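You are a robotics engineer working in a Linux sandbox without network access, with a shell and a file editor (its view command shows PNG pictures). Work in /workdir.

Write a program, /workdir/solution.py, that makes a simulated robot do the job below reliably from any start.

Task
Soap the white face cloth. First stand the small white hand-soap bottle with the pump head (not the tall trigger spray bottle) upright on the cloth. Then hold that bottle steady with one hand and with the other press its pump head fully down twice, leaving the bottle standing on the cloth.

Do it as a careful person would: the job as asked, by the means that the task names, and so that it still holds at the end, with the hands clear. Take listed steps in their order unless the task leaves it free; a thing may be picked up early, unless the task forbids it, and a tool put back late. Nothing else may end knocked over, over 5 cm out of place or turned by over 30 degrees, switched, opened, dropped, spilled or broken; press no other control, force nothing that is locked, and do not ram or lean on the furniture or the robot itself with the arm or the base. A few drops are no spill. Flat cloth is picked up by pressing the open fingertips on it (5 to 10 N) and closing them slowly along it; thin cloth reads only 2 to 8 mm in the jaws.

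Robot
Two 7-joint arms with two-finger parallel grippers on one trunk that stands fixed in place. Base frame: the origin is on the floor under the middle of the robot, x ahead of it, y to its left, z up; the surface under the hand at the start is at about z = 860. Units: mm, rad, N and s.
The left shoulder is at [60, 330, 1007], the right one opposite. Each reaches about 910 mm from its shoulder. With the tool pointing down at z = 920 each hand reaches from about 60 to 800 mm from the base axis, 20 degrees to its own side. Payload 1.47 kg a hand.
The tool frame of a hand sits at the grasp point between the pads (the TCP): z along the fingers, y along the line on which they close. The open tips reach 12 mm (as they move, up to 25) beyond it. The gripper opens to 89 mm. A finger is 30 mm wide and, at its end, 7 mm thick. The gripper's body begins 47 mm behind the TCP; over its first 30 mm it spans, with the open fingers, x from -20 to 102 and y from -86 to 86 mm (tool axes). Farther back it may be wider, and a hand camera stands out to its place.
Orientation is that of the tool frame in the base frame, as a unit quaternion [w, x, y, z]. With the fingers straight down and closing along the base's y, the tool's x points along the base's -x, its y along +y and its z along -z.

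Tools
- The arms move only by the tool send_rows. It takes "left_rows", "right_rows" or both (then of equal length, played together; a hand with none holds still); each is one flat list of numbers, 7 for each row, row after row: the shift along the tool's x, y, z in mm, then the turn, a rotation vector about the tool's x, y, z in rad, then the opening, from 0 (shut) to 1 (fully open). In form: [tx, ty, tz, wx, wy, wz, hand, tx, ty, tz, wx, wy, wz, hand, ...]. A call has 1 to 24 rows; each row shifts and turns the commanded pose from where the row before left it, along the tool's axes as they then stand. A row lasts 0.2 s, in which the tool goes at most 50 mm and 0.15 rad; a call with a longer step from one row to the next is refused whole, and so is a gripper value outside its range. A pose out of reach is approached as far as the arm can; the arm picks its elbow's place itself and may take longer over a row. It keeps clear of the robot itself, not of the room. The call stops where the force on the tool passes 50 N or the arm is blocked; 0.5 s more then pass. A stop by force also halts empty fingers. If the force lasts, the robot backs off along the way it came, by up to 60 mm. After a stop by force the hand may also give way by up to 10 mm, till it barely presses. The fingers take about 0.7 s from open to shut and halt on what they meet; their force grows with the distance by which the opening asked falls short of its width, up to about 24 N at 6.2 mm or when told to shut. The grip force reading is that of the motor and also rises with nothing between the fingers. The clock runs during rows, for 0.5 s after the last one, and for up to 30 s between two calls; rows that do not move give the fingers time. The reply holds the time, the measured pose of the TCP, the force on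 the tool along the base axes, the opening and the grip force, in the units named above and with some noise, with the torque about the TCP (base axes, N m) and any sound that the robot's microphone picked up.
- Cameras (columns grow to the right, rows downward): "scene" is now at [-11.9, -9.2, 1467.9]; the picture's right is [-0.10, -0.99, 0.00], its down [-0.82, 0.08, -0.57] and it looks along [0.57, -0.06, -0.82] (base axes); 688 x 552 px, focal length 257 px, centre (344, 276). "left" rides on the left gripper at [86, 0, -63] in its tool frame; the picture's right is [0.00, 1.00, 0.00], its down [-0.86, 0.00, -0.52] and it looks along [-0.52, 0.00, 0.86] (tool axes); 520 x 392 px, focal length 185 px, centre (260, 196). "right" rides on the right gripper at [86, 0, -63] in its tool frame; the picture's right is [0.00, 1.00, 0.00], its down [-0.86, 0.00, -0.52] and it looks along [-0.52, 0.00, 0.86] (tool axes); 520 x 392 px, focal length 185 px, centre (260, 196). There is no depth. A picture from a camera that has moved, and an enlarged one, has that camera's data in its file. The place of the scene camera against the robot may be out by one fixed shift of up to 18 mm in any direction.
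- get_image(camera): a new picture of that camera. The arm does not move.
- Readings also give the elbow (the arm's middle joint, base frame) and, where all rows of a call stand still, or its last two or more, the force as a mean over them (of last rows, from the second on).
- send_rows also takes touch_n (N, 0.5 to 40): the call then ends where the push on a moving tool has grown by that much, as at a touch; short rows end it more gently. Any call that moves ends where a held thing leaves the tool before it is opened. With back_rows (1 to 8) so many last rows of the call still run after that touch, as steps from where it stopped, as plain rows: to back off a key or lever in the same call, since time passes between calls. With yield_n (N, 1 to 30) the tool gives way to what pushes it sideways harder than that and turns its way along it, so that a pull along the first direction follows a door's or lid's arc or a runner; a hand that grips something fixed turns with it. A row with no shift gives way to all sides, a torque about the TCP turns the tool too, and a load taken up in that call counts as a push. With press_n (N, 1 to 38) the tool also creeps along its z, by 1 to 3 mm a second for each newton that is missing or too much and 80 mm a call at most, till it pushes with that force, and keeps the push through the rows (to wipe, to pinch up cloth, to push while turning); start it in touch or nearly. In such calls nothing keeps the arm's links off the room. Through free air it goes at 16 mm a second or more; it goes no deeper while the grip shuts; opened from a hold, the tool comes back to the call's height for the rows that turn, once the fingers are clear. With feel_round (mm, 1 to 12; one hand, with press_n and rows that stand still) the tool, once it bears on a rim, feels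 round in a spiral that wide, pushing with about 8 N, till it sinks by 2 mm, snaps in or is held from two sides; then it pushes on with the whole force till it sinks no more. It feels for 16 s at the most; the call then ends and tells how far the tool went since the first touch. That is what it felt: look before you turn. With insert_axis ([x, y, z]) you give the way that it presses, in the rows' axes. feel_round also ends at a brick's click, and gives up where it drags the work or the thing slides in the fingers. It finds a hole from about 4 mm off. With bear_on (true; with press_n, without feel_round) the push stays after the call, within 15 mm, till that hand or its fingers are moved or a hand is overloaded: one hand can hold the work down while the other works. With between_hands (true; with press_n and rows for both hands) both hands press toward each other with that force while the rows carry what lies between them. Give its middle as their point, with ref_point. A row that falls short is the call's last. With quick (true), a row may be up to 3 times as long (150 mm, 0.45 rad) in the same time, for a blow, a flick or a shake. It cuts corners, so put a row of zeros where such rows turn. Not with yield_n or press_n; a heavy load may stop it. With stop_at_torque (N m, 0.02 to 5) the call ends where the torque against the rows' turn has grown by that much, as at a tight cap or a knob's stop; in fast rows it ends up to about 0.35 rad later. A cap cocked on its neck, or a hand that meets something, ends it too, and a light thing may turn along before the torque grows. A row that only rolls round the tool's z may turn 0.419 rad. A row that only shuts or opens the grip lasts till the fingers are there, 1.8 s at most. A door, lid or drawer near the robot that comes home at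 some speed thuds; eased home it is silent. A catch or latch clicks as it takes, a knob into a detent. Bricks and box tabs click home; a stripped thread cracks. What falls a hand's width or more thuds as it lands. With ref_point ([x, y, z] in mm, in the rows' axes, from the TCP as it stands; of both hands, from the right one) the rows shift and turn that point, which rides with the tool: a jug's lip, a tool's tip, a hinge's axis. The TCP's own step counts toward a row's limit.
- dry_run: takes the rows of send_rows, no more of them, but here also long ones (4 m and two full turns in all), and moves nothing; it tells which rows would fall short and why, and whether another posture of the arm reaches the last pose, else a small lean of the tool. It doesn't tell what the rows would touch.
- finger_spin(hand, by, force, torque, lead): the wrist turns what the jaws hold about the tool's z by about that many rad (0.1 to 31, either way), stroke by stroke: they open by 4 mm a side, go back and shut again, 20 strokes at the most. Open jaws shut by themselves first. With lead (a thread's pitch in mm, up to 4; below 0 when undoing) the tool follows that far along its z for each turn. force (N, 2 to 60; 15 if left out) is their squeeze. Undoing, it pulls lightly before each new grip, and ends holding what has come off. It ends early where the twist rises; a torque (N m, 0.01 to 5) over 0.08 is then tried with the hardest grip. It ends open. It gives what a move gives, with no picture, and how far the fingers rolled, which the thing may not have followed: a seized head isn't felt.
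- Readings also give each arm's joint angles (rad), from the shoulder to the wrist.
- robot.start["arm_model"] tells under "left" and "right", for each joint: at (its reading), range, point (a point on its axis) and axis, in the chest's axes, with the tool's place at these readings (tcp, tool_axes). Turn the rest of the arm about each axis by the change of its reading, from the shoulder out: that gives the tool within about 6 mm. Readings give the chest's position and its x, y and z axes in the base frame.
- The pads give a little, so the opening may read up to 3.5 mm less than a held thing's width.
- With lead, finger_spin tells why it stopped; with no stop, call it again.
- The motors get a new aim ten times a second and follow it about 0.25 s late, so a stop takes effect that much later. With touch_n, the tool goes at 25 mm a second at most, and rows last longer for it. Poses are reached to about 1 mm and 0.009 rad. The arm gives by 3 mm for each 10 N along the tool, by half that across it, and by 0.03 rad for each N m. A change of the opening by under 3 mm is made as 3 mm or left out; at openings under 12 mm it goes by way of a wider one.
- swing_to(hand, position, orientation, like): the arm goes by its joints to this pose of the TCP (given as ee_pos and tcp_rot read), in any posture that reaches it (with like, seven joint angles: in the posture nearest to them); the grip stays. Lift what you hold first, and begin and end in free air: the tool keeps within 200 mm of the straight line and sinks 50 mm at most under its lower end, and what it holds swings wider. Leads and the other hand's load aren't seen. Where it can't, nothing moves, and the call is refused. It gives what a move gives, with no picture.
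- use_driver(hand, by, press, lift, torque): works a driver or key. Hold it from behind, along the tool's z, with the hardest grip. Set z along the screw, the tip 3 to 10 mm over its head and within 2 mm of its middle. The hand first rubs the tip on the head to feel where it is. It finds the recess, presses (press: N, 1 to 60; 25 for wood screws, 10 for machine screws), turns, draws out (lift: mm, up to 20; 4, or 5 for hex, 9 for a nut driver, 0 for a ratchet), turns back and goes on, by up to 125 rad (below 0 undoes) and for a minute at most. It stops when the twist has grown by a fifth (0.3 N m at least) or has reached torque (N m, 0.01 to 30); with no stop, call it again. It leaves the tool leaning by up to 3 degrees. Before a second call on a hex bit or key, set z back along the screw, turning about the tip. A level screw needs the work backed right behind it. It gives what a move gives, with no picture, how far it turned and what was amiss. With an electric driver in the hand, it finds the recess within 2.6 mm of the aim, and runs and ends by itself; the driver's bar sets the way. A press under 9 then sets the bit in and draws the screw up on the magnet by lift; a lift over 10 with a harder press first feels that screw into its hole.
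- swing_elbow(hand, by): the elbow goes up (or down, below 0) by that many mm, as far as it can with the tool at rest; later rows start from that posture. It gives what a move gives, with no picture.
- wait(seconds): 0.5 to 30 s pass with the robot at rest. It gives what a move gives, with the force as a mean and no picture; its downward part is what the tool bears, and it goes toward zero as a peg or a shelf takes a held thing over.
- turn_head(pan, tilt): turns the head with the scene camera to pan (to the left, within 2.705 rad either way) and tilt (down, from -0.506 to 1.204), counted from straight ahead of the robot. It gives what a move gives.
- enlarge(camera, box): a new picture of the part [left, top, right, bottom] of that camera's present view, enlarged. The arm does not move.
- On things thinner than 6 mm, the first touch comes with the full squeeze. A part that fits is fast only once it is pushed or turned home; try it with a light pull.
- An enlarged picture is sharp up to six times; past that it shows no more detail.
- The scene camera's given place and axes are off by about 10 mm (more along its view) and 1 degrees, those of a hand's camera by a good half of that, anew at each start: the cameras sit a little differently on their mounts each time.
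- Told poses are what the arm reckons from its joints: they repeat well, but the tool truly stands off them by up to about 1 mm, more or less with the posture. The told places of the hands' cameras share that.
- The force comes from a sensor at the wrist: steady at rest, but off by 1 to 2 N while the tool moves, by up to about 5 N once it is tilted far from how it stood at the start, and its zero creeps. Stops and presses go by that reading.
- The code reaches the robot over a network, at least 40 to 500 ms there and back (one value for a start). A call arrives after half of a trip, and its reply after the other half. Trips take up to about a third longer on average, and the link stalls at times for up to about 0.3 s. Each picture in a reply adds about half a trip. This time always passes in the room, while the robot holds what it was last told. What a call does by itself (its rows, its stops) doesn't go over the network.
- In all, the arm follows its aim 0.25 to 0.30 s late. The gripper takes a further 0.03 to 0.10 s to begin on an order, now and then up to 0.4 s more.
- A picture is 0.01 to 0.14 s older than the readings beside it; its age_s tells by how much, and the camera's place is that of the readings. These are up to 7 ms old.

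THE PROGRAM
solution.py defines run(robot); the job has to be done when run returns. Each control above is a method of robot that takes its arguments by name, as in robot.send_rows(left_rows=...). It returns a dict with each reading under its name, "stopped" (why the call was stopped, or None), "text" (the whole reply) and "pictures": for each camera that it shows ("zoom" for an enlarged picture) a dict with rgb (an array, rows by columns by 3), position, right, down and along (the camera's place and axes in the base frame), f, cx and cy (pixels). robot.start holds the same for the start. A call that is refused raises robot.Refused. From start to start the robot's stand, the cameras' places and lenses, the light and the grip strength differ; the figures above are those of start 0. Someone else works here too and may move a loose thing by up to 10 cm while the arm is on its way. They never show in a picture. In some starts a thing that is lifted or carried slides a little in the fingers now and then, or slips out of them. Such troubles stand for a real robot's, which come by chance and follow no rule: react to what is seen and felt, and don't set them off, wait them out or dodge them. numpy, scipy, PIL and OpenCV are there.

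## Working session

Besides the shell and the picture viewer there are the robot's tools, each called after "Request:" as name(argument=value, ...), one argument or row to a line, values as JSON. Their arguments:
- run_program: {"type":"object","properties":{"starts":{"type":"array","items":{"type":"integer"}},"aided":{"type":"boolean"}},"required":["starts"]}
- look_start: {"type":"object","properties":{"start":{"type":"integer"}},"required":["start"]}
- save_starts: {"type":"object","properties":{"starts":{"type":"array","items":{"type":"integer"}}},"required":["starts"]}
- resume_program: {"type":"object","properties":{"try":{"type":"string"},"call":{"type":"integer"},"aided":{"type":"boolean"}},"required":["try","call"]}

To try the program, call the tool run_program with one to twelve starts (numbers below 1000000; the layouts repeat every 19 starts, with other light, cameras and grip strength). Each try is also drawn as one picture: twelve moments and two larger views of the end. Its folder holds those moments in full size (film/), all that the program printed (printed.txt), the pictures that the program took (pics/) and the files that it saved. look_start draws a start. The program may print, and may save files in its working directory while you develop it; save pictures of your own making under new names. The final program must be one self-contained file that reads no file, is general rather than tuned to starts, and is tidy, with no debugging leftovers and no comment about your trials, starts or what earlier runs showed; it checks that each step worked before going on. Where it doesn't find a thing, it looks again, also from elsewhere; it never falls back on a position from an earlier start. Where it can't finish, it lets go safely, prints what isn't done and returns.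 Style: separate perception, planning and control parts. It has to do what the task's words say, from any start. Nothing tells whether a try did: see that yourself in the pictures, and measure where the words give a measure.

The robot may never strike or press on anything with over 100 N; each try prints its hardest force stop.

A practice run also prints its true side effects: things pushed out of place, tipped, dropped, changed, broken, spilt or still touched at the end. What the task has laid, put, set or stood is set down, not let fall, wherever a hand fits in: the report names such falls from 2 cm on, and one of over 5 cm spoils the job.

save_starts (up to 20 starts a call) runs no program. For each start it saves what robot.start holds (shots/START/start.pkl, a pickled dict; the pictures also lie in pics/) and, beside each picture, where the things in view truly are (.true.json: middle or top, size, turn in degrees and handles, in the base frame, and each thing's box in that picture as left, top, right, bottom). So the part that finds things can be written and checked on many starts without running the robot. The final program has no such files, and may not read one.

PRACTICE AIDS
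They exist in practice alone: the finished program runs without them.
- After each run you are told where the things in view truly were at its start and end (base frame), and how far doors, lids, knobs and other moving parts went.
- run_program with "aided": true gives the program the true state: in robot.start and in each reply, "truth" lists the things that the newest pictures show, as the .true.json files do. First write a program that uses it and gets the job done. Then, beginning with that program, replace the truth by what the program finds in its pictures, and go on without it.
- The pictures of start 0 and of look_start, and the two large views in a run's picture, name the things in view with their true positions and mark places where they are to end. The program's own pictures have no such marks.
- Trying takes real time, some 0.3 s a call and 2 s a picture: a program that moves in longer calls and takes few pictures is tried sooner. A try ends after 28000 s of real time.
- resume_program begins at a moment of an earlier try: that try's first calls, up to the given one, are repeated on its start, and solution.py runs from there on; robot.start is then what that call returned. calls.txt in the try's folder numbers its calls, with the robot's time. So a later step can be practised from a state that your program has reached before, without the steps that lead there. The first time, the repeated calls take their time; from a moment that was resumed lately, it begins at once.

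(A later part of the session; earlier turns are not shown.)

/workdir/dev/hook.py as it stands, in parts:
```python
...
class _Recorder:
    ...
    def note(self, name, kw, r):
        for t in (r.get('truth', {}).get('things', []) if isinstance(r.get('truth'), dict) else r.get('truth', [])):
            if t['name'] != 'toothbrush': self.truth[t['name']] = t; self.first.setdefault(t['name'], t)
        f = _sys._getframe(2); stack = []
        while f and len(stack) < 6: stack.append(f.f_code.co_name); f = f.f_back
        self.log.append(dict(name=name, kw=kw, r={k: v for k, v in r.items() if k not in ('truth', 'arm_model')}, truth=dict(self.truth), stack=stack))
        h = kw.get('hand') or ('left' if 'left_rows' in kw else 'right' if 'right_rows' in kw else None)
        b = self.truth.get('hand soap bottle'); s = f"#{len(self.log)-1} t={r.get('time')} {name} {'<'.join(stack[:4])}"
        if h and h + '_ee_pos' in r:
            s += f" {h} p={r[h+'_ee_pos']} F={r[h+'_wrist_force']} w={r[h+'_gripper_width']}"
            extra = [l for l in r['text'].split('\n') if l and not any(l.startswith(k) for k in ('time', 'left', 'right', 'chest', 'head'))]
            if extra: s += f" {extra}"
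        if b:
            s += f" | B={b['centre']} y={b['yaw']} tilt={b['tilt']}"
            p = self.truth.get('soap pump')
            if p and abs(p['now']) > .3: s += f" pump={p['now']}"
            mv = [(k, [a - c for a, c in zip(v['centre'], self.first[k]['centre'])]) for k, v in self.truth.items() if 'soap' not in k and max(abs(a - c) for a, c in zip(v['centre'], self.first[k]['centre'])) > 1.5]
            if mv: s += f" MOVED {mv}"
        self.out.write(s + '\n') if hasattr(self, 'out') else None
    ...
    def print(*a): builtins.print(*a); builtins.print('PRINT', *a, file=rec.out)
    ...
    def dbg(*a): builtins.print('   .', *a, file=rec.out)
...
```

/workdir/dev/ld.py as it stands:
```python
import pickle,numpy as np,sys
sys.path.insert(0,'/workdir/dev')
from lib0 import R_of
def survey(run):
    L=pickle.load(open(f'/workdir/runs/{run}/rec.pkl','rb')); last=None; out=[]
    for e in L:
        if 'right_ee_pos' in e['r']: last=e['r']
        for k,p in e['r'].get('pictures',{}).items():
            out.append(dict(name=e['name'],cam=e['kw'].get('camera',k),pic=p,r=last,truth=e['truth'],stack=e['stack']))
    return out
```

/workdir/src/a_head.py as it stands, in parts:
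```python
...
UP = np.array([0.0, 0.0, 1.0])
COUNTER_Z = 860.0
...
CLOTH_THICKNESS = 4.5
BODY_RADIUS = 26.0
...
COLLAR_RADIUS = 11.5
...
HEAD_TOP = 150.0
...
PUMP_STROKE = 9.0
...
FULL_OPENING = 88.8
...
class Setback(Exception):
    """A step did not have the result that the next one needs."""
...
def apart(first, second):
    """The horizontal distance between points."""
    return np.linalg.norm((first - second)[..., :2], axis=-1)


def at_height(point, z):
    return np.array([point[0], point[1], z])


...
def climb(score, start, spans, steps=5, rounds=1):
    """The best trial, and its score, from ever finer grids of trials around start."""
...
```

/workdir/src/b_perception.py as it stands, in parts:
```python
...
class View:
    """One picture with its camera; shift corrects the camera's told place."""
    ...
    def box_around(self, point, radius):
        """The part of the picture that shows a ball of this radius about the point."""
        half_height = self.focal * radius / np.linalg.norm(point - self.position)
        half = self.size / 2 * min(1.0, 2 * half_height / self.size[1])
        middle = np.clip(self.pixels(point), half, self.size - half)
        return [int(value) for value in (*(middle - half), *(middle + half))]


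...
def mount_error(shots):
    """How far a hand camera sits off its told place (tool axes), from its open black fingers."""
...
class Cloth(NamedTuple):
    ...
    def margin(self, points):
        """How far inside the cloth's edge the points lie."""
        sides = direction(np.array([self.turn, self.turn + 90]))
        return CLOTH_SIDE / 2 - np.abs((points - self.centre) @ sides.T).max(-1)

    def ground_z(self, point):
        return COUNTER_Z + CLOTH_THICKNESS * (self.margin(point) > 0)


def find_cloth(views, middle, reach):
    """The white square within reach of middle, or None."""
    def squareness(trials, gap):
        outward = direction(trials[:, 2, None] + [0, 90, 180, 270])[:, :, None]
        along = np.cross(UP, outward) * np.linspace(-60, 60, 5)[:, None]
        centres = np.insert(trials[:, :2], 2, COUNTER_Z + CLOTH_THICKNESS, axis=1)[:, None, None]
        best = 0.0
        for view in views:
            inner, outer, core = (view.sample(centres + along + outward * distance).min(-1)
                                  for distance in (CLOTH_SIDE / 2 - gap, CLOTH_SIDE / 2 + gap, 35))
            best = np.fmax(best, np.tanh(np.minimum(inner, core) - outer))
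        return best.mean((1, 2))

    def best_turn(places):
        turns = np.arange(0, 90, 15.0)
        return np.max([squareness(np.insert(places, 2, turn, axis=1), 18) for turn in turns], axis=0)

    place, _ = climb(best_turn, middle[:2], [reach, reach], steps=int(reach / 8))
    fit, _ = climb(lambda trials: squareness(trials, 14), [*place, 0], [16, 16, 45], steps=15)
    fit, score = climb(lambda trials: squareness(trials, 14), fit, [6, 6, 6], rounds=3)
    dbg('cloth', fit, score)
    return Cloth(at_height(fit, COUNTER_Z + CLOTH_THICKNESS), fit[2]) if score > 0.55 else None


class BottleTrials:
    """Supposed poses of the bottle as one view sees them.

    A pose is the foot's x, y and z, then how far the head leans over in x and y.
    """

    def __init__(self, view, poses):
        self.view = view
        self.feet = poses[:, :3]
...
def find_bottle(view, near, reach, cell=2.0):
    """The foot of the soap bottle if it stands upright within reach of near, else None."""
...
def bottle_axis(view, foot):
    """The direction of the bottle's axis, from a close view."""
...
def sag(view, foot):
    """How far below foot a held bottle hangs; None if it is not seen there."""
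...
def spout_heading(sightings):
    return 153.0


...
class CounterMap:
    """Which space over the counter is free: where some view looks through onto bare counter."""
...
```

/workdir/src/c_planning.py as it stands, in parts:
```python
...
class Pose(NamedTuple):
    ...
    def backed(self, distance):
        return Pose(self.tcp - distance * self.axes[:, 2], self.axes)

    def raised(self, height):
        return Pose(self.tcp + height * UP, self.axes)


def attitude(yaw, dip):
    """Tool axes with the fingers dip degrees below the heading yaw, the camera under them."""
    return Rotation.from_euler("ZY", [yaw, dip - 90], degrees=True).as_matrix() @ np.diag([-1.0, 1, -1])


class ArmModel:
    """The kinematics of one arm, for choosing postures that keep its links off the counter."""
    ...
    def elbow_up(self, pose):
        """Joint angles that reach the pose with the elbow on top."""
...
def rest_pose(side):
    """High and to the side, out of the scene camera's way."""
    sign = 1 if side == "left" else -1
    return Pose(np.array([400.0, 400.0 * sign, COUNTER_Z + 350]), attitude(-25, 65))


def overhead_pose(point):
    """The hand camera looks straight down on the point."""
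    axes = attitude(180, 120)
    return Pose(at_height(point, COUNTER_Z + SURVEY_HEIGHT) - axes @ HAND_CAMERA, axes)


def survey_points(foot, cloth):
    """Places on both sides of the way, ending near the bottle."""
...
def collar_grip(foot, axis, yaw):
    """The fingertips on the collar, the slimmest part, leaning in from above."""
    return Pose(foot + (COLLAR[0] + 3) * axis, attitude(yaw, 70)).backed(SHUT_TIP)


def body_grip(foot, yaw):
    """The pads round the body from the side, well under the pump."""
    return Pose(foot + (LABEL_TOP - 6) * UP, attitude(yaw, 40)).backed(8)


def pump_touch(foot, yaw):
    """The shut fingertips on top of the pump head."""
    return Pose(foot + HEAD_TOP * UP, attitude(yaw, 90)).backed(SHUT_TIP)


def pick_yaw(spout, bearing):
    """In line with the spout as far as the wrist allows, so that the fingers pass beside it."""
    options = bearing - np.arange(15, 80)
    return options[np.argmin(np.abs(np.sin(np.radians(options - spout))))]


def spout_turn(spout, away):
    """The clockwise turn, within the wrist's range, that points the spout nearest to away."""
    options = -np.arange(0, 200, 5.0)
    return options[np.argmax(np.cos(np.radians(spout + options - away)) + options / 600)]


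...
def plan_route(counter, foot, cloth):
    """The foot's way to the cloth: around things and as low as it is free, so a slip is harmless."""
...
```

View /workdir/pics/z.png

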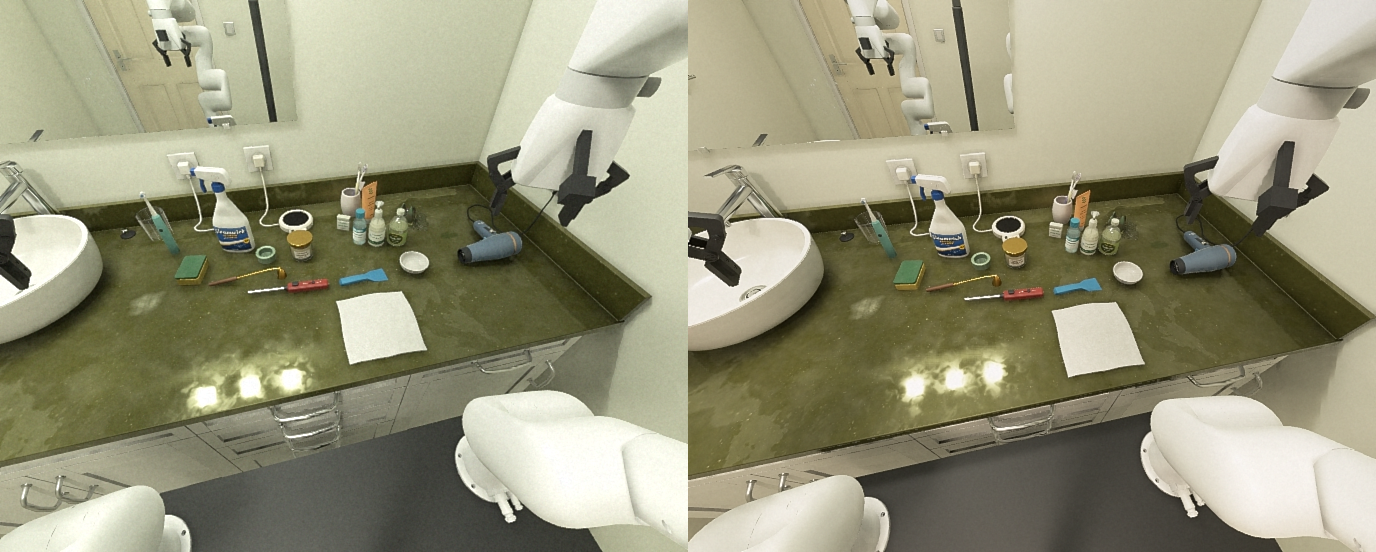

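```bash
cd /workdir; python3 - <<'E'
p='src/b_perception.py'; s=open(p).read()
old=s[s.index("    fit, _ = climb(lambda trials: squareness(trials, 14), [*place"):s.index('class BottleTrials')]
new='''    fit, score = climb(lambda trials: squareness(trials, 14), [*place, 0], [16, 16, 45], steps=15)
    fit, _ = climb(lambda trials: squareness(trials, 14) + squareness(trials, 6), fit, [8, 8, 6], rounds=3)
    dbg('cloth', fit, score)
    return Cloth(at_height(fit, COUNTER_Z + CLOTH_THICKNESS), fit[2]) if score > 0.6 else None


'''
s=s.replace(old,new); open(p,'w').write(s)
E
cat > src/d_control.py <<'E'
# ------------------------------------------------------------------------------- control

class Rig:
    """The robot, its latest readings and its scene camera."""

    def __init__(self, robot):
        self.robot = robot
        self.readings = dict(robot.start)
        self.left, self.right = Hand(self, "left"), Hand(self, "right")

    def call(self, control, **arguments):
        try:
            reply = getattr(self.robot, control)(**arguments)
        except self.robot.Refused as refusal:
            raise Setback(f"{control} was refused: {refusal}") from refusal
        self.readings.update(reply)
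        return reply

    def scene_view(self, pan):
        self.call("turn_head", pan=float(pan), tilt=0.85)
        return View(self.call("get_image", camera="scene")["pictures"]["scene"])


class Hand:
    """One arm with its gripper and camera."""

    def __init__(self, rig, side):
        self.rig, self.side = rig, side
        self.model = ArmModel(rig.robot.start, side)
        self.opening = min(1.0, self.width / FULL_OPENING)
        self.finger_shots = []
        self.mount_error = np.zeros(3)

    def reading(self, name):
        return self.rig.readings[f"{self.side}_{name}"]

    @property
    def pose(self):
        axes = Rotation.from_quat(np.roll(self.reading("tcp_rot"), -1)).as_matrix()
        return Pose(np.array(self.reading("ee_pos")), axes)

    @property
    def force(self):
        return np.array(self.reading("wrist_force"))

    @property
    def width(self):
        return self.reading("gripper_width")

    def send(self, rows, **options):
        """Play rows of shift and turn; True if the call was stopped."""
        flat = [float(value) for row in rows for value in (*row, self.opening)]
        stopped = self.rig.call("send_rows", **{f"{self.side}_rows": flat}, **options)["stopped"]
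        if stopped and "touch_n" not in options:
            raise Setback(f"the {self.side} hand was stopped: {stopped}")
        return bool(stopped)

    def follow(self, poses, **options):
        """Go through the poses, one to a row; True if a touch ended that early."""
        chain = [self.pose, *poses]
        rows = [np.r_[last.axes.T @ (pose.tcp - last.tcp),
                      Rotation.from_matrix(last.axes.T @ pose.axes).as_rotvec()]
                for last, pose in zip(chain, chain[1:])]
        return any(self.send(rows[first:first + 24], **options) for first in range(0, len(rows), 24))

    def move(self, goal, step=35.0, **options):
        """Go straight to the pose, at most step mm to a row; True if a touch ended that early."""
        start = self.pose
        shift, turn = goal.tcp - start.tcp, Rotation.from_matrix(goal.axes @ start.axes.T).as_rotvec()
        count = int(max(np.linalg.norm(shift) / step, np.linalg.norm(turn) / 0.13)) + 1
        poses = [Pose(start.tcp + share * shift, Rotation.from_rotvec(share * turn).as_matrix() @ start.axes)
                 for share in np.arange(1, count + 1) / count]
        return self.follow(poses, **options)

    def reach(self, goal, step=35.0):
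        """Move, and make sure of being there."""
        for _ in range(2):
            self.move(goal, step)
            if np.linalg.norm(self.pose.tcp - goal.tcp) < 3:
                return
        raise Setback(f"the {self.side} hand did not get to {np.round(goal.tcp)}")

    def swing(self, goal):
        orientation = np.roll(Rotation.from_matrix(goal.axes).as_quat(), 1)
        reply = self.rig.call("swing_to", hand=self.side, position=goal.tcp.tolist(),
                              orientation=orientation.tolist(), like=self.model.elbow_up(goal).tolist())
        if reply["stopped"]:
            raise Setback(f"the {self.side} arm was stopped: {reply['stopped']}")

    def grip(self, opening):
        self.opening = opening
        self.send([np.zeros(6)])

    def picture(self):
        return self.rig.call("get_image", camera=self.side)["pictures"][self.side]

    def corrected(self, picture):
        return View(picture, self.pose.axes @ self.mount_error)

    def view(self):
        return self.corrected(self.picture())

    def zoom(self, box):
        return self.corrected(self.rig.call("enlarge", camera=self.side, box=box)["pictures"]["zoom"])

    def calibrating_view(self):
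        """A view that also improves the camera's place, if the fingers are fully open."""
        picture = self.picture()
        if self.width > FULL_OPENING - 1:
            self.finger_shots = [*self.finger_shots[-2:], (View(picture), *self.pose)]
            self.mount_error = mount_error(self.finger_shots)
        return self.corrected(picture)


E
cat > src/e_job.py <<'E'
# ------------------------------------------------------------------------------- the job

ATTEMPTS = 5
PRESSES = 2
PRESS_FORCE = 20.0
PICK_OPENING = 0.55
MOST_REGRIPS = 25
LEG_ROWS = 10
OVERHEAD_BOX = [120, 55, 400, 266]


class Job:
    """The steps of the job. The right hand carries and presses, the left one holds."""

    def __init__(self, robot):
        self.rig = Rig(robot)
        self.worker, self.holder = self.rig.right, self.rig.left
        self.cloth = None
        self.foot = None
        self.hang = None
        self.resting_sag = 0.0
        self.placed = False
        self.presses = 0

    def attempt(self):
        self.rest()
        self.look_around()
        if self.cloth.margin(self.foot) < BODY_RADIUS + 10:
            self.placed = False
            self.bring_bottle()
        self.placed = True
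        self.hold_bottle()
        while self.presses < PRESSES:
            self.press_pump()
        self.let_go()
        self.confirm_standing(self.holder.view())
        self.rest()

    def unfinished(self):
        steps = [] if self.placed else ["standing the soap bottle on the cloth"]
        if self.presses < PRESSES:
            steps.append(f"{PRESSES - self.presses} of the {PRESSES} presses of the pump")
        return steps

    def rest(self):
        for hand in (self.holder, self.worker):
            hand.opening = 1.0
            hand.swing(rest_pose(hand.side))
            hand.grip(1.0)
            hand.calibrating_view()

    # Looking

    def search_views(self):
        """The scene camera turned three ways, then each hand's camera over its side."""
        for pan in (-0.2, 0.5, -0.8):
            yield self.rig.scene_view(pan)
        for hand, places in ((self.worker, (-400, -100)), (self.holder, (300, 100))):
            for y in places:
                hand.swing(Pose(np.array([480.0, y, COUNTER_Z + 320]), attitude(-40, 80)))
                yield hand.view()
            hand.swing(rest_pose(hand.side))

    def look_around(self):
        middle = np.array([500.0, 0.0, COUNTER_Z])
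        cloth = foot = None
        for view in self.search_views():
            cloth = cloth or find_cloth([view], middle, 650)
            if foot is None:
                foot = find_bottle(view, middle, 650, cell=4.0)
            if cloth and foot is not None:
                self.cloth, self.foot = cloth, foot
                return
        raise Setback("the cloth is not in sight" if cloth is None else "no upright soap bottle is in sight")

    def locate(self, view, reach):
        """Update the bottle's place from a hand's view; returns how far off it was."""
        foot = find_bottle(view, at_height(self.foot, self.cloth.ground_z(self.foot)), reach)
        if foot is None:
            raise Setback("the soap bottle does not stand where it was expected")
        change, self.foot = apart(foot, self.foot), foot
        return change

    def confirm_standing(self, view):
        self.placed = False
        self.locate(view, 130)
        cloth = find_cloth([self.rig.scene_view(-0.2)], self.cloth.centre, 150)
        if cloth is None or cloth.margin(self.foot) < BODY_RADIUS:
            raise Setback("the bottle does not stand on the cloth")
        self.placed = True

    def survey(self):
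        """Views from straight above both sides of the way from the bottle to the cloth."""
        hand = self.worker
        hand.swing(overhead_pose((self.foot + self.cloth.centre) / 2))
        view = hand.view()
        self.locate(view, 130)
        self.cloth = find_cloth([view], self.cloth.centre, 130) or self.cloth
        views = []
        for point in survey_points(self.foot, self.cloth):
            hand.move(overhead_pose(point))
            views.append(hand.zoom(OVERHEAD_BOX))
            hand.zoom(views[-1].box_around(self.foot + 140 * UP, 40) if 0 else view.box_around(self.foot + 140 * UP - hand.pose.tcp + overhead_pose((self.foot + self.cloth.centre) / 2).tcp, 40))
        self.cloth = find_cloth([view, *views], self.cloth.centre, 40) or self.cloth
        return views

    # Bringing the bottle

    def bring_bottle(self):
        hand = self.worker
        views = self.survey()
        bearing = hand.model.bearing(self.foot)
        hand.move(collar_grip(self.foot, UP, bearing - 30).backed(150))
        view = hand.calibrating_view()
        self.locate(view, 130)
        spout = spout_heading([hand.zoom(view.box_around(self.foot + 140 * UP, 40))])
        yaw = pick_yaw(spout, bearing)

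        sightings = [find_bottle(view, self.foot, 20) for view in views]
        sightings = [foot for foot in sightings if foot is not None]
        if not sightings:
            raise Setback("the bottle has been moved since the way was looked at")
        mapped = np.median(sightings, axis=0)
        route = plan_route(CounterMap(views, mapped, self.cloth), mapped, self.cloth)
        dbg('ROUTE', mapped.tolist(), self.foot.tolist(), np.round(route, 1).tolist())
        expected = self.foot
        self.close_in(yaw)
        if apart(self.foot, expected) > 10:
            raise Setback("the bottle has been moved since the way was looked at")
        route += at_height(self.foot - mapped, 0)
        self.take()

        hold_yaw = self.hold_yaw(route[-1])
        turn = spout_turn(spout, hold_yaw)
        turns = yaw + np.linspace(0, turn, int(abs(turn) / 6) + 1)[1:]
        self.carry([(point, yaw) for point in route] + [(route[-1], angle) for angle in turns])
        self.set_down()
        hand.move(hand.pose.raised(70))
        self.confirm_standing(hand.view())

    def close_in(self, yaw):
        """Bring the open fingers around the collar, looking again on the way."""
        hand = self.worker
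        hand.opening = PICK_OPENING
        for _ in range(3):
            hand.reach(collar_grip(self.foot, UP, yaw).backed(65), step=20)
            view = hand.view()
            if self.locate(view, 110) > 10:
                continue
            hand.reach(collar_grip(self.foot, bottle_axis(view, self.foot), yaw), step=12)
            if self.locate(hand.view(), 110) < 4:
                return
            hand.move(hand.pose.backed(65), step=20)
        raise Setback("the bottle does not stay in its place")

    def take(self):
        hand = self.worker
        hand.grip(0.0)
        if abs(hand.width - 2 * COLLAR_RADIUS) > 5:
            raise Setback("the fingers did not close on the collar")
        view = hand.view()
        seen = find_bottle(view, self.foot, 16)
        self.foot = self.foot if seen is None else seen
        self.hang = hand.pose.axes.T @ (self.foot - hand.pose.tcp)
        self.resting_sag = sag(view, self.foot) or 0.0

    def carrying(self, foot, yaw):
        axes = attitude(yaw, 70)
        return Pose(foot - axes @ self.hang, axes)

    def carried_foot(self):
        tcp, axes = self.worker.pose
        return tcp + axes @ self.hang

    def hangs_true(self):
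        drop = sag(self.worker.view(), self.carried_foot())
        return drop is not None and abs(drop - self.resting_sag) < 5

    def carry(self, stations):
        """Take the bottle through (foot, yaw) stations in short legs; regrip when it slides."""
        hand = self.worker
        regrips = stalls = 0
        hand.move(self.carrying(at_height(self.foot, stations[0][0][2]), stations[0][1]), step=8)
        while True:
            if not self.hangs_true():
                regrips += 1
                if regrips > MOST_REGRIPS:
                    raise Setback("the bottle keeps slipping")
                self.regrip(*stations[0])
                continue
            if len(stations) == 1:
                return
            poses = [self.carrying(*station) for station in stations[:LEG_ROWS + 1]]
            hand.follow(poses[1:], touch_n=1.5)
            done = int(np.argmin([np.linalg.norm(pose.tcp - hand.pose.tcp)
                                  + 30 * np.linalg.norm(pose.axes - hand.pose.axes) for pose in poses]))
            stalls = 0 if done else stalls + 1
            if stalls > 4:
                raise Setback("something is in the bottle's way")
            stations = stations[done:]

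    def regrip(self, point, yaw):
        self.set_down()
        self.close_in(yaw)
        self.take()
        self.worker.move(self.carrying(at_height(self.foot, point[2]), yaw), step=8)

    def set_down(self):
        """Lower the bottle until it stands, then open the fingers."""
        hand = self.worker
        self.foot = self.carried_foot()
        hand.move(hand.pose.raised(COUNTER_Z - 6 - self.foot[2]), step=2, touch_n=2.5)
        self.hang = None
        hand.grip(PICK_OPENING)

    # Holding and pressing

    def hold_yaw(self, foot):
        return self.holder.model.bearing(foot) + 28

    def hold_bottle(self):
        hand, yaw = self.holder, self.hold_yaw(self.foot)
        waiting = pump_touch(self.foot, yaw - 180).raised(110)
        if apart(self.worker.pose.tcp, waiting.tcp) > 60:
            self.worker.swing(waiting)
        self.worker.opening = 0.0
        self.worker.move(waiting)
        hand.swing(body_grip(self.foot, yaw).backed(130).raised(30))
        for _ in range(3):
            hand.reach(body_grip(self.foot, yaw).backed(75), step=20)
            if self.locate(hand.calibrating_view(), 130) < 12:
                break
        else:
            raise Setback("the bottle does not stay in its place")
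        if self.cloth.margin(self.foot) < BODY_RADIUS:
            self.placed = False
            raise Setback("the bottle no longer stands on the cloth")
        hand.reach(body_grip(self.foot, yaw), step=12)
        hand.grip(0.0)
        self.check_hold()

    def check_hold(self):
        if abs(self.holder.width - 2 * BODY_RADIUS) > 6:
            raise Setback("the holding hand is not closed on the bottle")

    def press_pump(self):
        """One stroke: find the head by touch, push it to its stop and let it come back."""
        hand = self.worker
        top = pump_touch(self.foot, self.hold_yaw(self.foot) - 180)
        hand.reach(top.raised(12), step=15)
        free = hand.force[2]
        if not hand.move(top.raised(-6), step=1.0, touch_n=1.5):
            raise Setback("the fingers missed the pump head")
        start_z, start_push = hand.pose.tcp[2], hand.force[2] - free
        hand.move(hand.pose.raised(-PUMP_STROKE - 14), step=1.5, touch_n=PRESS_FORCE)
        travel, push = start_z - hand.pose.tcp[2], hand.force[2] - free
        dbg('press', start_z - top.tcp[2], start_push, travel, push)
        self.check_hold()
        self.presses += 1
        hand.move(top.raised(15), step=8)

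    def let_go(self):
        """Put down what is held and draw both hands clear."""
        if self.hang is not None:
            self.set_down()
        self.worker.move(self.worker.pose.raised(max(0.0, COUNTER_Z + 280 - self.worker.pose.tcp[2])), step=20)
        if self.holder.pose.tcp[2] < COUNTER_Z + HEAD_TOP + 50:
            self.holder.grip(1.0)
            self.holder.move(self.holder.pose.backed(110), step=15)


def run(robot):
    job = Job(robot)
    for _ in range(ATTEMPTS):
        try:
            job.attempt()
            return
        except Setback as setback:
            print(f"Setback: {setback}.")
            job.let_go()
    print("Not done: " + "; ".join(job.unfinished()))
E
cat > dev/build.sh <<'E'
#!/bin/bash
cd /workdir
cat src/a_head.py src/b_perception.py src/c_planning.py src/d_control.py src/e_job.py > /tmp/all.py
if [ "$1" = final ]; then grep -v '^ *dbg(' /tmp/all.py > solution.py; else cat /tmp/all.py $2 dev/hook.py > solution.py; fi
python3 -m py_compile solution.py && wc -l solution.py
E
chmod +x dev/build.sh; sed -i "s/not any(l.startswith(k) for k in ('time', 'left', 'right', 'chest', 'head'))/not any(l.startswith(k) for k in ('time', 'left_', 'right_', 'chest', 'head', 'left joints', 'right joints'))/; s/while f and len(stack) < 6: stack.append(f.f_code.co_name); f = f.f_back/while f and len(stack) < 6: stack += [f.f_code.co_name] * (f.f_code.co_name not in ('call', 'send', 'follow', '<genexpr>', 'picture', 'run', 'attempt')); f = f.f_back/; s/stack\[:4\]/stack[:3]/" dev/hook.py; dev/build.sh
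```

```text
939 solution.py
```

Request:
run_program(
  starts=[0],
  aided=true,
)

```text
start 0: the program ran to its end; ended at 382 s after 214 calls; force stops 0; side effects: none; picture: runs/009_start0/film.png
truly, at the start (base frame, mm): hand soap bottle middle [648.0, -273.0, 924.0], turned -117.0 degrees; face cloth middle [333.0, -182.0, 863.0], its own corners [[240.0, -85.0, 863.0], [234.0, -269.0, 864.0], [420.0, -276.0, 863.0], [425.0, -92.0, 863.0]], 100% lying open; soap pump middle [647.0, -272.0, 1003.0], slid to -0.0 (shut 0.0, open 9.0); lighter button middle [497.0, 9.0, 884.0], slid to -0.0 (shut 0.0, open 5.0); candle lighter middle [499.0, 29.0, 870.0], turned 86.0 degrees; bath oil cap middle [639.0, -341.0, 975.0], turned -125.0 degrees; small dish middle [505.0, -345.0, 875.0], turned -90.0 degrees; candle snuffer middle [563.0, 140.0, 877.0], turned 88.0 degrees; candle lid middle [645.0, -25.0, 923.0], turned -90.0 degrees; plastic scraper middle [494.0, -185.0, 867.0], turned -86.0 degrees
truly, at the end (base frame, mm): hand soap bottle middle [336.0, -187.0, 928.0], turned 64.0 degrees; face cloth middle [333.0, -182.0, 863.0], its own corners [[240.0, -85.0, 863.0], [234.0, -269.0, 864.0], [420.0, -276.0, 863.0], [425.0, -92.0, 863.0]], 100% lying open; soap pump middle [338.0, -188.0, 1007.0], slid to -0.0 (shut 0.0, open 9.0); plastic scraper middle [494.0, -185.0, 867.0], turned -86.0 degrees; lighter safety slide middle [494.0, -41.0, 882.0], slid to 0.0 (shut 0.0, open 10.0); small dish middle [505.0, -345.0, 875.0], turned -90.0 degrees; mouthwash cap middle [665.0, -220.0, 970.0], turned -130.0 degrees; candle lighter middle [499.0, 29.0, 870.0], turned 86.0 degrees; bath oil cap middle [639.0, -341.0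, 975.0], turned -125.0 degrees; lighter button middle [497.0, 9.0, 884.0], slid to -0.0 (shut 0.0, open 5.0); mouthwash bottle middle [665.0, -220.0, 918.0], turned -130.0 degrees; bath oil bottle middle [639.0, -341.0, 919.0], turned -125.0 degrees; candle lid middle [645.0, -25.0, 923.0], turned -90.0 degrees; jar candle middle [645.0, -25.0, 893.0], turned -90.0 degrees
truly, parts that move: soap pump slides from 0 (shut) to 9 (open) mm: -0 at the start, -0 to 5.1 on the way, -0 at the end; lighter button slides from 0 (shut) to 5 (open) mm: -0 at the start, -0 to -0 on the way, -0 at the end; spray bottle trigger turns from 0 (shut) to 20 (open) degrees: -0 at the start, -0 to -0 on the way, -0 at the end; floss lid turns from 0 (shut) to 120 (open) degrees: -0 at the start, -0 to -0 on the way, -0 at the end; lighter safety slide slides from 0 (shut) to 10 (open) mm: 0 at the start, 0 to 0 on the way, 0 at the end; cool shot button slides from 0 (shut) to 4 (open) mm: -0 at the start, -0 to -0 on the way, -0 at the end; hair dryer switch slides from 0 (shut) to 28 (open) mm: 0 at the start, 0 to 0 on the way, 0 at the end; top vanity drawer slides from 0 (shut) to 615 (open) mm: 0 at the start, 0 to 0 on the way, 0 at the end
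Setback: the bottle has been moved since the way was looked at.
Setback: the bottle has been moved since the way was looked at.
Setback: the bottle does not stand on the cloth.
Setback: the bottle does not stand on the cloth.
Setback: the bottle does not stand on the cloth.
Not done: standing the soap bottle on the cloth
```

```bash
cd /workdir; cat > dev/lg.sh <<'E'
#!/bin/bash
# compact log view
grep -v "get_image\|enlarge\|ROUTE" /workdir/runs/$1/log.txt | sed 's/send_rows //; s/\.0\([],]\)/\1/g; s/, /,/g; s/the force on the tool changed by as much as was asked/TOUCH/' | cut -c1-${2:-200}
E
chmod +x dev/lg.sh; dev/lg.sh 009_start0 170 | sed -n 1,215p | grep -v "^#.*survey<\|^#.*rest" 
```

```text
   . mount [  5.6  -0.6 -10.2] 0.7726705863024108
   . mount [ 4.5  4.3 -2.2] 0.8331502171603077
#7 t=14.7 turn_head scene_view<search_views<look_around | B=[648,-273,924] y=-117.0 tilt=0
   . cloth [ 342.2 -197.2   -2.7] 0.8305339813232422
   . bottle [ 655.4 -288.   860.     0.     0. ] 0.6201964616775513
   . bottle [ 644.3 -269.3  860.     0.     0. ] 0.4074925482273102
   . cloth [ 331.2 -183.5   -3. ] 0.8399430513381958
   . cloth [ 331.1 -181.3    0.5] 0.8663780093193054
#29 t=48.9 move<bring_bottle<<module> right p=[589.5,-244.3,1130.6] F=[-0.1,0.1,-0.6] w=88.8 | B=[648,-273,924] y=-117.0 tilt=0
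   . mount [ 4.4  4.  -1.9] 0.7362855407053921
   . bottle [ 649.3 -275.5  860.     0.     0. ] 0.7280803918838501
   . bottle [ 625.2 -299.5  860.     0.     0. ] 0.0
   . bottle [ 625.2 -299.5  860.     0.     0. ] 0.0
   . bottle [ 645.1 -269.9  860.     0.     0. ] 0.22191712260246277
   . bottle [ 625.2 -299.5  860.     0.     0. ] 0.0
   . bottle [ 643.4 -268.9  860.     0.     0. ] 0.1275956630706787
   . bottle [ 645.8 -270.   860.     0.     0. ] 0.2628863453865051
PRINT Setback: the bottle has been moved since the way was looked at.
#32 t=51.9 move<let_go<<module> right p=[589.3,-244.4,1139.8] F=[0.1,0.1,-0.2] w=88.8 | B=[648,-273,924] y=-117.0 tilt=0
   . mount [  5.6  -0.6 -10.2] 0.7743188784806989
   . mount [ 4.4  4.1 -2. ] 0.74771445197307
#39 t=62.4 turn_head scene_view<search_views<look_around | B=[648,-273,924] y=-117.0 tilt=0
   . cloth [ 342.2 -197.2   -2.7] 0.8300352096557617
   . bottle [ 655.4 -288.   860.     0.     0. ] 0.622773289680481
   . bottle [ 644.4 -268.6  860.     0.     0. ] 0.4398103952407837
   . cloth [ 330.8 -184.    -3. ] 0.840927004814148
   . cloth [ 331.9 -181.8   -0.9] 0.8633346557617188
#61 t=96.3 move<bring_bottle<<module> right p=[589,-243.7,1130.1] F=[-0.2,0.1,-0.1] w=88.8 | B=[648,-273,924] y=-117.0 tilt=0
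   . mount [ 4.5  4.  -2.5] 0.7533097357886245
   . bottle [ 649.1 -275.5  860.     0.     0. ] 0.7222572565078735
   . bottle [ 625.1 -299.5  860.     0.     0. ] 0.0
   . bottle [ 625.1 -299.5  860.     0.     0. ] 0.0
   . bottle [ 645.3 -269.8  860.     0.     0. ] 0.2575922906398773
   . bottle [ 625.1 -299.5  860.     0.     0. ] 0.0
   . bottle [ 643.8 -268.6  860.     0.     0. ] 0.12269221246242523
   . bottle [ 645.6 -269.5  860.     0.     0. ] 0.26378682255744934
PRINT Setback: the bottle has been moved since the way was looked at.
#64 t=99.3 move<let_go<<module> right p=[589.1,-243.8,1139.6] F=[0.2,0.3,-0.1] w=88.8 | B=[648,-273,924] y=-117.0 tilt=0
   . mount [  5.7  -0.6 -10.2] 0.7742084641213296
   . mount [ 4.8  3.9 -2.3] 0.7518260227846064
#71 t=108.4 turn_head scene_view<search_views<look_around | B=[648,-273,924] y=-117.0 tilt=0
   . cloth [ 341.6 -197.2   -1.8] 0.8326554298400879
   . bottle [ 655.4 -288.   860.     0.     0. ] 0.6196451187133789
   . bottle [ 645.  -268.4  860.     0.     0. ] 0.4332948327064514
   . cloth [ 330.2 -183.5   -3.4] 0.8442188501358032
   . cloth [ 330.2 -181.3   -0.4] 0.8632907867431641
#93 t=142.3 move<bring_bottle<<module> right p=[590.7,-243.6,1129.4] F=[0,0.1,-0.3] w=88.8 | B=[648,-273,924] y=-117.0 tilt=0
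   . mount [ 4.5  3.8 -2. ] 0.6146738530834162
   . bottle [ 649.2 -275.4  860.     0.     0. ] 0.7206937074661255
   . bottle [ 625.1 -299.4  860.     0.     0. ] 0.0
   . bottle [ 625.1 -299.4  860.     0.     0. ] 0.0
   . bottle [ 645.4 -269.9  860.     0.     0. ] 0.23793035745620728
   . bottle [ 625.1 -299.4  860.     0.     0. ] 0.0
   . bottle [ 644.4 -268.5  860.     0.     0. ] 0.1116609051823616
   . bottle [ 645.6 -269.2  860.     0.     0. ] 0.30948686599731445
   . route 17.0 1.784887978899608 192
#96 t=146.3 move<reach<close_in right p=[621.7,-261.6,1050.8] F=[0.1,0,-0.3] w=48.8 | B=[648,-273,924] y=-117.0 tilt=0
   . bottle [ 649.2 -275.   860.     0.     0. ] 0.7870506048202515
   . lean [2. 0.] 0.8768349758783976
#98 t=149.4 move<reach<close_in right p=[642.6,-271.3,989.8] F=[0,0.3,-0.1] w=48.8 | B=[648,-273,924] y=-117.0 tilt=0
   . bottle [ 649.6 -274.1  860.     0.     0. ] 0.8216981887817383
#100 t=151.8 grip<take<bring_bottle right p=[642.9,-270.8,990] F=[1.5,0.1,1.6] w=23.7 | B=[648,-273,924] y=-118.0 tilt=0
   . bottle [ 649.1 -274.5  860.     0.     0. ] 0.825048565864563
   . sag [0. 0.] 0.825048565864563
#102 t=154.2 move<carry<bring_bottle right p=[643.9,-270.2,1006.2] F=[0.1,0.4,-2.1] w=23.7 | B=[648,-273,940] y=-117.0 tilt=0
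   . sag [-0.1 -1.8] 0.8050195574760437
#104 t=157.9 carry<bring_bottle<<module> right p=[593.6,-265.6,1007.5] F=[0.6,-0.1,-2.1] w=23.7 | B=[598,-269,941] y=-117.0 tilt=1
   . sag [ 0.2 -1.5] 0.7888648509979248
#106 t=161.6 carry<bring_bottle<<module> right p=[580,-309,1006.3] F=[0,0,-2] w=23.7 | B=[585,-311,940] y=-117.0 tilt=0
   . sag [ 0.2 -1.5] 0.7877801656723022
#108 t=165.3 carry<bring_bottle<<module> right p=[574.4,-357.7,1007.3] F=[0.3,-0.2,-2] w=23.7 | B=[579,-360,941] y=-117.0 tilt=1
   . sag [ 0.1 -0.7] 0.7957378029823303
#110 t=169.0 carry<bring_bottle<<module> right p=[563,-404.7,1007.1] F=[0.3,-0.1,-1.9] w=23.7 | B=[568,-407,941] y=-117.0 tilt=1
   . sag [ 0.1 -0.4] 0.7768118381500244
#112 t=172.7 carry<bring_bottle<<module> right p=[521.4,-432.3,1006.8] F=[0.3,0,-2] w=23.7 | B=[526,-435,941] y=-117.0 tilt=0
   . sag [ 0.3 -1.1] 0.7769315242767334
#114 t=176.4 carry<bring_bottle<<module> right p=[473.1,-426.7,1007.2] F=[0.1,0,-2] w=23.7 | B=[478,-429,941] y=-117.0 tilt=0
   . sag [ 0.2 -0.7] 0.8056449890136719
#116 t=180.2 carry<bring_bottle<<module> right p=[433.1,-397.9,1007.1] F=[0.2,0,-2.2] w=23.7 | B=[438,-401,941] y=-117.0 tilt=0
   . sag [-0.7 -1.5] 0.7862802743911743
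#118 t=183.8 carry<bring_bottle<<module> right p=[409.1,-355,1007.3] F=[0.1,-0.1,-2.1] w=23.7 | B=[414,-357,941] y=-117.0 tilt=0
   . sag [-0.4 -1.5] 0.7352302074432373
#120 t=187.6 carry<bring_bottle<<module> right p=[387.1,-309.2,1006.9] F=[0.3,-0.1,-2.1] w=23.7 | B=[392,-312,941] y=-118.0 tilt=0
   . sag [-0.2 -1.2] 0.7453807592391968
#122 t=191.2 carry<bring_bottle<<module> right p=[364.1,-264.7,1007.1] F=[0.3,0,-2.2] w=23.7 | B=[369,-267,941] y=-117.0 tilt=0
   . sag [-0.2 -0.8] 0.6407718658447266
#124 t=194.9 carry<bring_bottle<<module> right p=[341.7,-220.4,1007.4] F=[0.3,-0.3,-2] w=23.7 | B=[346,-223,942] y=-117.0 tilt=0
   . sag [-0.2 -1.5] 0.5470847487449646
#126 t=198.7 carry<bring_bottle<<module> right p=[329.7,-182.7,1007.6] F=[0.1,-0.2,-2.1] w=23.7 | B=[334,-186,942] y=-129.0 tilt=0
   . sag [ 0.  -0.7] 0.5102489590644836
#128 t=202.4 carry<bring_bottle<<module> right p=[336.7,-180.8,1006] F=[0.2,-0.7,-2] w=23.7 | B=[335,-186,940] y=171.0 tilt=1
   . sag [ 0.  -2.5] 0.43627750873565674
#130 t=206.2 carry<bring_bottle<<module> right p=[340.6,-186.5,1006.3] F=[0.2,-0.9,-2] w=23.7 | B=[336,-189,941] y=111.0 tilt=0
   . sag [ 0. -3.] 0.44401460886001587
#132 t=209.5 carry<bring_bottle<<module> right p=[340,-191.7,1007.6] F=[-0.3,-0.7,-1.8] w=23.7 | B=[335,-190,942] y=62.0 tilt=0
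   . sag [ 0.2 -3.3] 0.5169060230255127
#134 t=213.1 move<set_down<bring_bottle right p=[340.5,-191.6,993.7] F=[-0.1,-0.8,0.3] w=23.7 ["stopped in row 9 (right hand): TOUCH; the commanded pose now lies on the r
#135 t=214.4 grip<set_down<bring_bottle right p=[340.6,-191.6,993.7] F=[0,-0.6,0.2] w=49.1 | B=[335,-190,928] y=63.0 tilt=1
#136 t=216.0 move<bring_bottle<<module> right p=[340,-191.8,1063] F=[0,-1,-0.3] w=49.1 | B=[335,-190,928] y=63.0 tilt=1
   . bottle [ 333.3 -186.5  864.5    0.     0. ] 0.35838669538497925
#138 t=218.3 turn_head scene_view<confirm_standing<bring_bottle | B=[335,-190,928] y=63.0 tilt=1
   . cloth [ 342.5 -198.7   -2.9] 0.778854250907898
#140 t=220.6 move<hold_bottle<<module> right p=[333.1,-187,1150.6] F=[0.2,-0.7,-0.1] w=0.0 | B=[335,-190,928] y=63.0 tilt=1
#141 t=226.1 swing_to swing<hold_bottle<<module> left p=[245.5,-127.2,1036.8] F=[1,-0.5,2.1] w=88.8 | B=[335,-190,928] y=63.0 tilt=1
#142 t=227.9 move<reach<hold_bottle left p=[281.2,-151.2,972.3] F=[1,-0.5,2.2] w=88.8 | B=[335,-190,928] y=63.0 tilt=1
   . mount [  5.5  -0.7 -10.1] 0.7968686864446176
   . bottle [ 336.4 -189.3  864.5    0.     0. ] 0.7582619190216064
#144 t=231.3 move<reach<hold_bottle left p=[331.4,-185.5,924.5] F=[0.4,-0.6,2.3] w=88.8 | B=[335,-190,928] y=63.0 tilt=1
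#145 t=233.4 grip<hold_bottle<<module> left p=[331.3,-185.6,924.2] F=[0.6,-0.1,2.3] w=51.2 | B=[336,-189,928] y=63.0 tilt=0
#146 t=235.8 move<reach<press_pump right p=[336.9,-188.9,1051.4] F=[-0.1,-0.5,-0.2] w=0.0 | B=[336,-189,928] y=63.0 tilt=0
#147 t=239.6 move<press_pump<<module> right p=[337.3,-189.7,1039.1] F=[0.1,-0.7,0.3] w=0.0 ["stopped in row 14 (right hand): TOUCH; the commanded pose now lies on the row
#148 t=243.9 move<press_pump<<module> right p=[337.9,-188.8,1032.6] F=[-0.2,-0.7,8.6] w=0.0 ["stopped in row 16 (right hand): TOUCH; the commanded pose now lies on the ro
   . press -0.40000000000009095 0.5 6.5 8.799999999999999
#149 t=245.5 move<press_pump<<module> right p=[335.2,-189.8,1049.6] F=[0,-0.7,0.2] w=0.0 | B=[337,-188,927] y=63.0 tilt=0
#150 t=246.7 move<reach<press_pump right p=[336.2,-188.9,1052.1] F=[-0.1,-0.7,0] w=0.0 | B=[337,-188,927] y=63.0 tilt=0
#151 t=250.9 move<press_pump<<module> right p=[336.5,-189,1038.4] F=[0,-0.3,1] w=0.0 ["stopped in row 16 (right hand): TOUCH; the commanded pose now lies on the row's lin
#152 t=255.0 move<press_pump<<module> right p=[337.9,-188.6,1032.6] F=[-1.1,-0.8,8.5] w=0.0 ["stopped in row 16 (right hand): TOUCH; the commanded pose now lies on the ro
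   . press -1.099999999999909 1.0 5.800000000000182 8.5
#153 t=256.6 move<press_pump<<module> right p=[335.3,-190.3,1049.6] F=[0,-0.5,-0.2] w=0.0 | B=[337,-188,927] y=63.0 tilt=1
#154 t=258.6 move<let_go<<module> right p=[334.4,-190.2,1140.3] F=[0.2,-0.7,-0.2] w=0.0 | B=[337,-188,927] y=63.0 tilt=1
#155 t=260.2 grip<let_go<<module> left p=[332,-184.3,922.8] F=[0.8,-0.9,2] w=88.4 | B=[336,-188,928] y=63.0 tilt=0
#156 t=262.9 move<let_go<<module> left p=[262.6,-136.9,993.2] F=[0.8,-0.4,2.1] w=88.4 | B=[336,-188,928] y=63.0 tilt=0
   . bottle [ 338.3 -188.3  864.5    0.     0. ] 0.7908337116241455
#158 t=265.2 turn_head scene_view<confirm_standing<<module> | B=[336,-188,928] y=63.0 tilt=0
   . cloth [237.6 -54.5 -38.7] 0.3971443176269531
PRINT Setback: the bottle does not stand on the cloth.
#160 t=267.1 move<let_go<<module> right p=[334.4,-190,1140.1] F=[0,-0.7,-0.3] w=0.0 | B=[336,-188,928] y=63.0 tilt=0
#161 t=268.3 grip<let_go<<module> left p=[263.1,-136.9,993.2] F=[1,-0.5,2.2] w=88.4 | B=[336,-188,928] y=63.0 tilt=0
#162 t=270.9 move<let_go<<module> left p=[193.9,-88.8,1064.5] F=[1.2,-0.2,1.9] w=88.4 | B=[336,-188,928] y=63.0 tilt=0
   . mount [  5.7  -0.7 -10.5] 0.792202788205575
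   . mount [ 4.5  3.9 -1.9] 0.6704728649074704
#169 t=288.0 turn_head scene_view<search_views<look_around | B=[336,-188,928] y=63.0 tilt=0
   . cloth [ 342.2 -199.    -3.8] 0.7648180723190308
   . bottle [ 344.  -202.8  860.     0.     0. ] 0.42397719621658325
#171 t=295.0 swing_to swing<hold_bottle<<module> right p=[343.8,-202.3,1145.4] F=[0.1,-0.7,0] w=88.8 | B=[336,-188,928] y=63.0 tilt=0
#172 t=296.7 move<hold_bottle<<module> right p=[343.9,-202.5,1144.9] F=[0.1,-0.7,-0.2] w=0.0 | B=[336,-188,928] y=63.0 tilt=0
#173 t=302.2 swing_to swing<hold_bottle<<module> left p=[255.4,-143.9,1032.7] F=[1.2,-0.4,2.4] w=88.4 | B=[336,-188,928] y=63.0 tilt=0
#174 t=304.0 move<reach<hold_bottle left p=[292.1,-167.6,967.5] F=[1.1,-0.5,2.3] w=88.4 | B=[336,-188,928] y=63.0 tilt=0
   . mount [  5.5  -0.7 -10.4] 0.8076948289762466
   . bottle [ 338.1 -187.9  864.5    0.     0. ] 0.7770500183105469
#176 t=306.2 move<reach<hold_bottle left p=[285.5,-152,971.4] F=[1.4,-0.6,2.3] w=88.4 | B=[336,-188,928] y=63.0 tilt=0
   . mount [  5.8  -0.6 -10.6] 0.7857712729943517
   . bottle [ 338.4 -188.2  864.5    0.     0. ] 0.7687201499938965
#178 t=309.8 move<reach<hold_bottle left p=[333.2,-184.9,923.3] F=[1.1,-0.5,1.9] w=88.4 | B=[336,-188,928] y=63.0 tilt=0
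#179 t=311.9 grip<hold_bottle<<module> left p=[332.9,-184.7,923.7] F=[1.3,-0.4,2.3] w=50.8 | B=[336,-187,928] y=64.0 tilt=0
#180 t=313.2 move<let_go<<module> right p=[344,-202.8,1145] F=[0.1,-0.7,-0.3] w=0.0 | B=[336,-187,928] y=64.0 tilt=0
#181 t=314.9 grip<let_go<<module> left p=[332.9,-184.7,923.7] F=[1.2,-0.5,2.3] w=88.4 | B=[336,-187,928] y=64.0 tilt=0
#182 t=317.6 move<let_go<<module> left p=[263,-137.7,994.6] F=[1.4,-0.6,2.2] w=88.4 | B=[336,-187,928] y=64.0 tilt=0
   . bottle [ 338.4 -187.1  864.5    0.     0. ] 0.7839140892028809
#184 t=320.0 turn_head scene_view<confirm_standing<<module> | B=[336,-187,928] y=64.0 tilt=0
   . cloth [233.3 -56.8 -17.5] 0.39481183886528015
PRINT Setback: the bottle does not stand on the cloth.
#186 t=321.9 move<let_go<<module> right p=[344,-202.7,1145] F=[-0.2,-0.5,-0.1] w=0.0 | B=[336,-187,928] y=64.0 tilt=0
#187 t=323.1 grip<let_go<<module> left p=[263.4,-137.8,994.6] F=[1.1,-0.4,2.2] w=88.4 | B=[336,-187,928] y=64.0 tilt=0
#188 t=325.7 move<let_go<<module> left p=[194,-90.3,1065.4] F=[1.1,-0.4,2] w=88.4 | B=[336,-187,928] y=64.0 tilt=0
   . mount [  5.8  -0.6 -10.6] 0.7578596947665054
   . mount [ 4.6  3.8 -2.3] 0.6692773163152963
#195 t=343.3 turn_head scene_view<search_views<look_around | B=[336,-187,928] y=64.0 tilt=0
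   . cloth [ 342.2 -197.8   -2. ] 0.7614825367927551
   . bottle [ 344.5 -202.3  860.     0.     0. ] 0.4286882281303406
#197 t=350.7 swing_to swing<hold_bottle<<module> right p=[343.9,-202.1,1145.4] F=[0,-0.6,0.1] w=88.4 | B=[336,-187,928] y=64.0 tilt=0
#198 t=352.4 move<hold_bottle<<module> right p=[344.8,-202.5,1144.6] F=[-0.1,-1,-0.2] w=0.0 | B=[336,-187,928] y=64.0 tilt=0
#199 t=358.0 swing_to swing<hold_bottle<<module> left p=[256.9,-143.4,1032.9] F=[1.3,-0.6,2.3] w=88.4 | B=[336,-187,928] y=64.0 tilt=0
#200 t=359.8 move<reach<hold_bottle left p=[291.6,-167.2,967.7] F=[1,-0.3,2.4] w=88.4 | B=[336,-187,928] y=64.0 tilt=0
   . mount [  5.3  -0.9 -10.2] 0.6837021896052048
   . bottle [ 333.8 -184.9  864.5    0.     0. ] 0.8122766613960266
#202 t=362.3 move<reach<hold_bottle left p=[280.8,-148.6,970.7] F=[0.9,-0.3,1.9] w=88.4 | B=[336,-187,928] y=64.0 tilt=0
   . mount [  5.7  -1.  -10.7] 0.754475581284548
   . bottle [ 338.7 -187.9  864.5    0.     0. ] 0.783739447593689
#204 t=365.8 move<reach<hold_bottle left p=[333.8,-185.4,924.1] F=[0.7,-0.5,2.2] w=88.4 | B=[336,-187,928] y=64.0 tilt=0
#205 t=367.9 grip<hold_bottle<<module> left p=[333.5,-185.1,923.9] F=[0.6,-0.3,2] w=50.8 | B=[336,-187,928] y=64.0 tilt=1
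#206 t=369.1 move<let_go<<module> right p=[344.8,-202.5,1144.7] F=[-0.2,-0.9,-0.2] w=0.0 | B=[336,-187,928] y=64.0 tilt=1
#207 t=370.6 grip<let_go<<module> left p=[333.5,-185.1,923.9] F=[0.9,-0.6,1.8] w=88.4 | B=[336,-187,928] y=64.0 tilt=0
#208 t=373.2 move<let_go<<module> left p=[264,-137.4,994.8] F=[1.1,-0.1,2.4] w=88.4 | B=[336,-187,928] y=64.0 tilt=0
```

```bash
cd /workdir; grep "^#148" runs/009_start0/log.txt | cut -c1-600; cat > dev/v3.py <<'E'
import sys; sys.path.insert(0,'dev')
from ld import *
from PIL import Image
import cv2
P=survey(sys.argv[1])
Z=[q['pic']['rgb'] for q in P if q['name']=='enlarge'][:13]
f=lambda a:cv2.resize(a,(390,294),interpolation=cv2.INTER_AREA)
S=[q['pic']['rgb'] for q in P if 'confirm_standing' in q['stack'] and q['cam']=='scene']
ims=[f(a) for a in Z[0:12:2]]+[f(a) for a in Z[1:12:2]]+[f(Z[12])]+[f(a) for a in S[:3]]
Image.fromarray(np.vstack([np.hstack(ims[i:i+4]) for i in(0,4,8,12)])).save('pics/z.png')
E
python3 dev/v3.py 009_start0
```

```text
#148 t=243.9 send_rows move<press_pump<<module> right p=[337.9, -188.8, 1032.6] F=[-0.2, -0.7, 8.6] w=0.0 ["stopped in row 16 (right hand): the force on the tool changed by as much as was asked; the commanded pose now lies on the row's line, as far along as the tool got"] | B=[337.0, -189.0, 927.0] y=63.0 tilt=0 pump=5.1
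```

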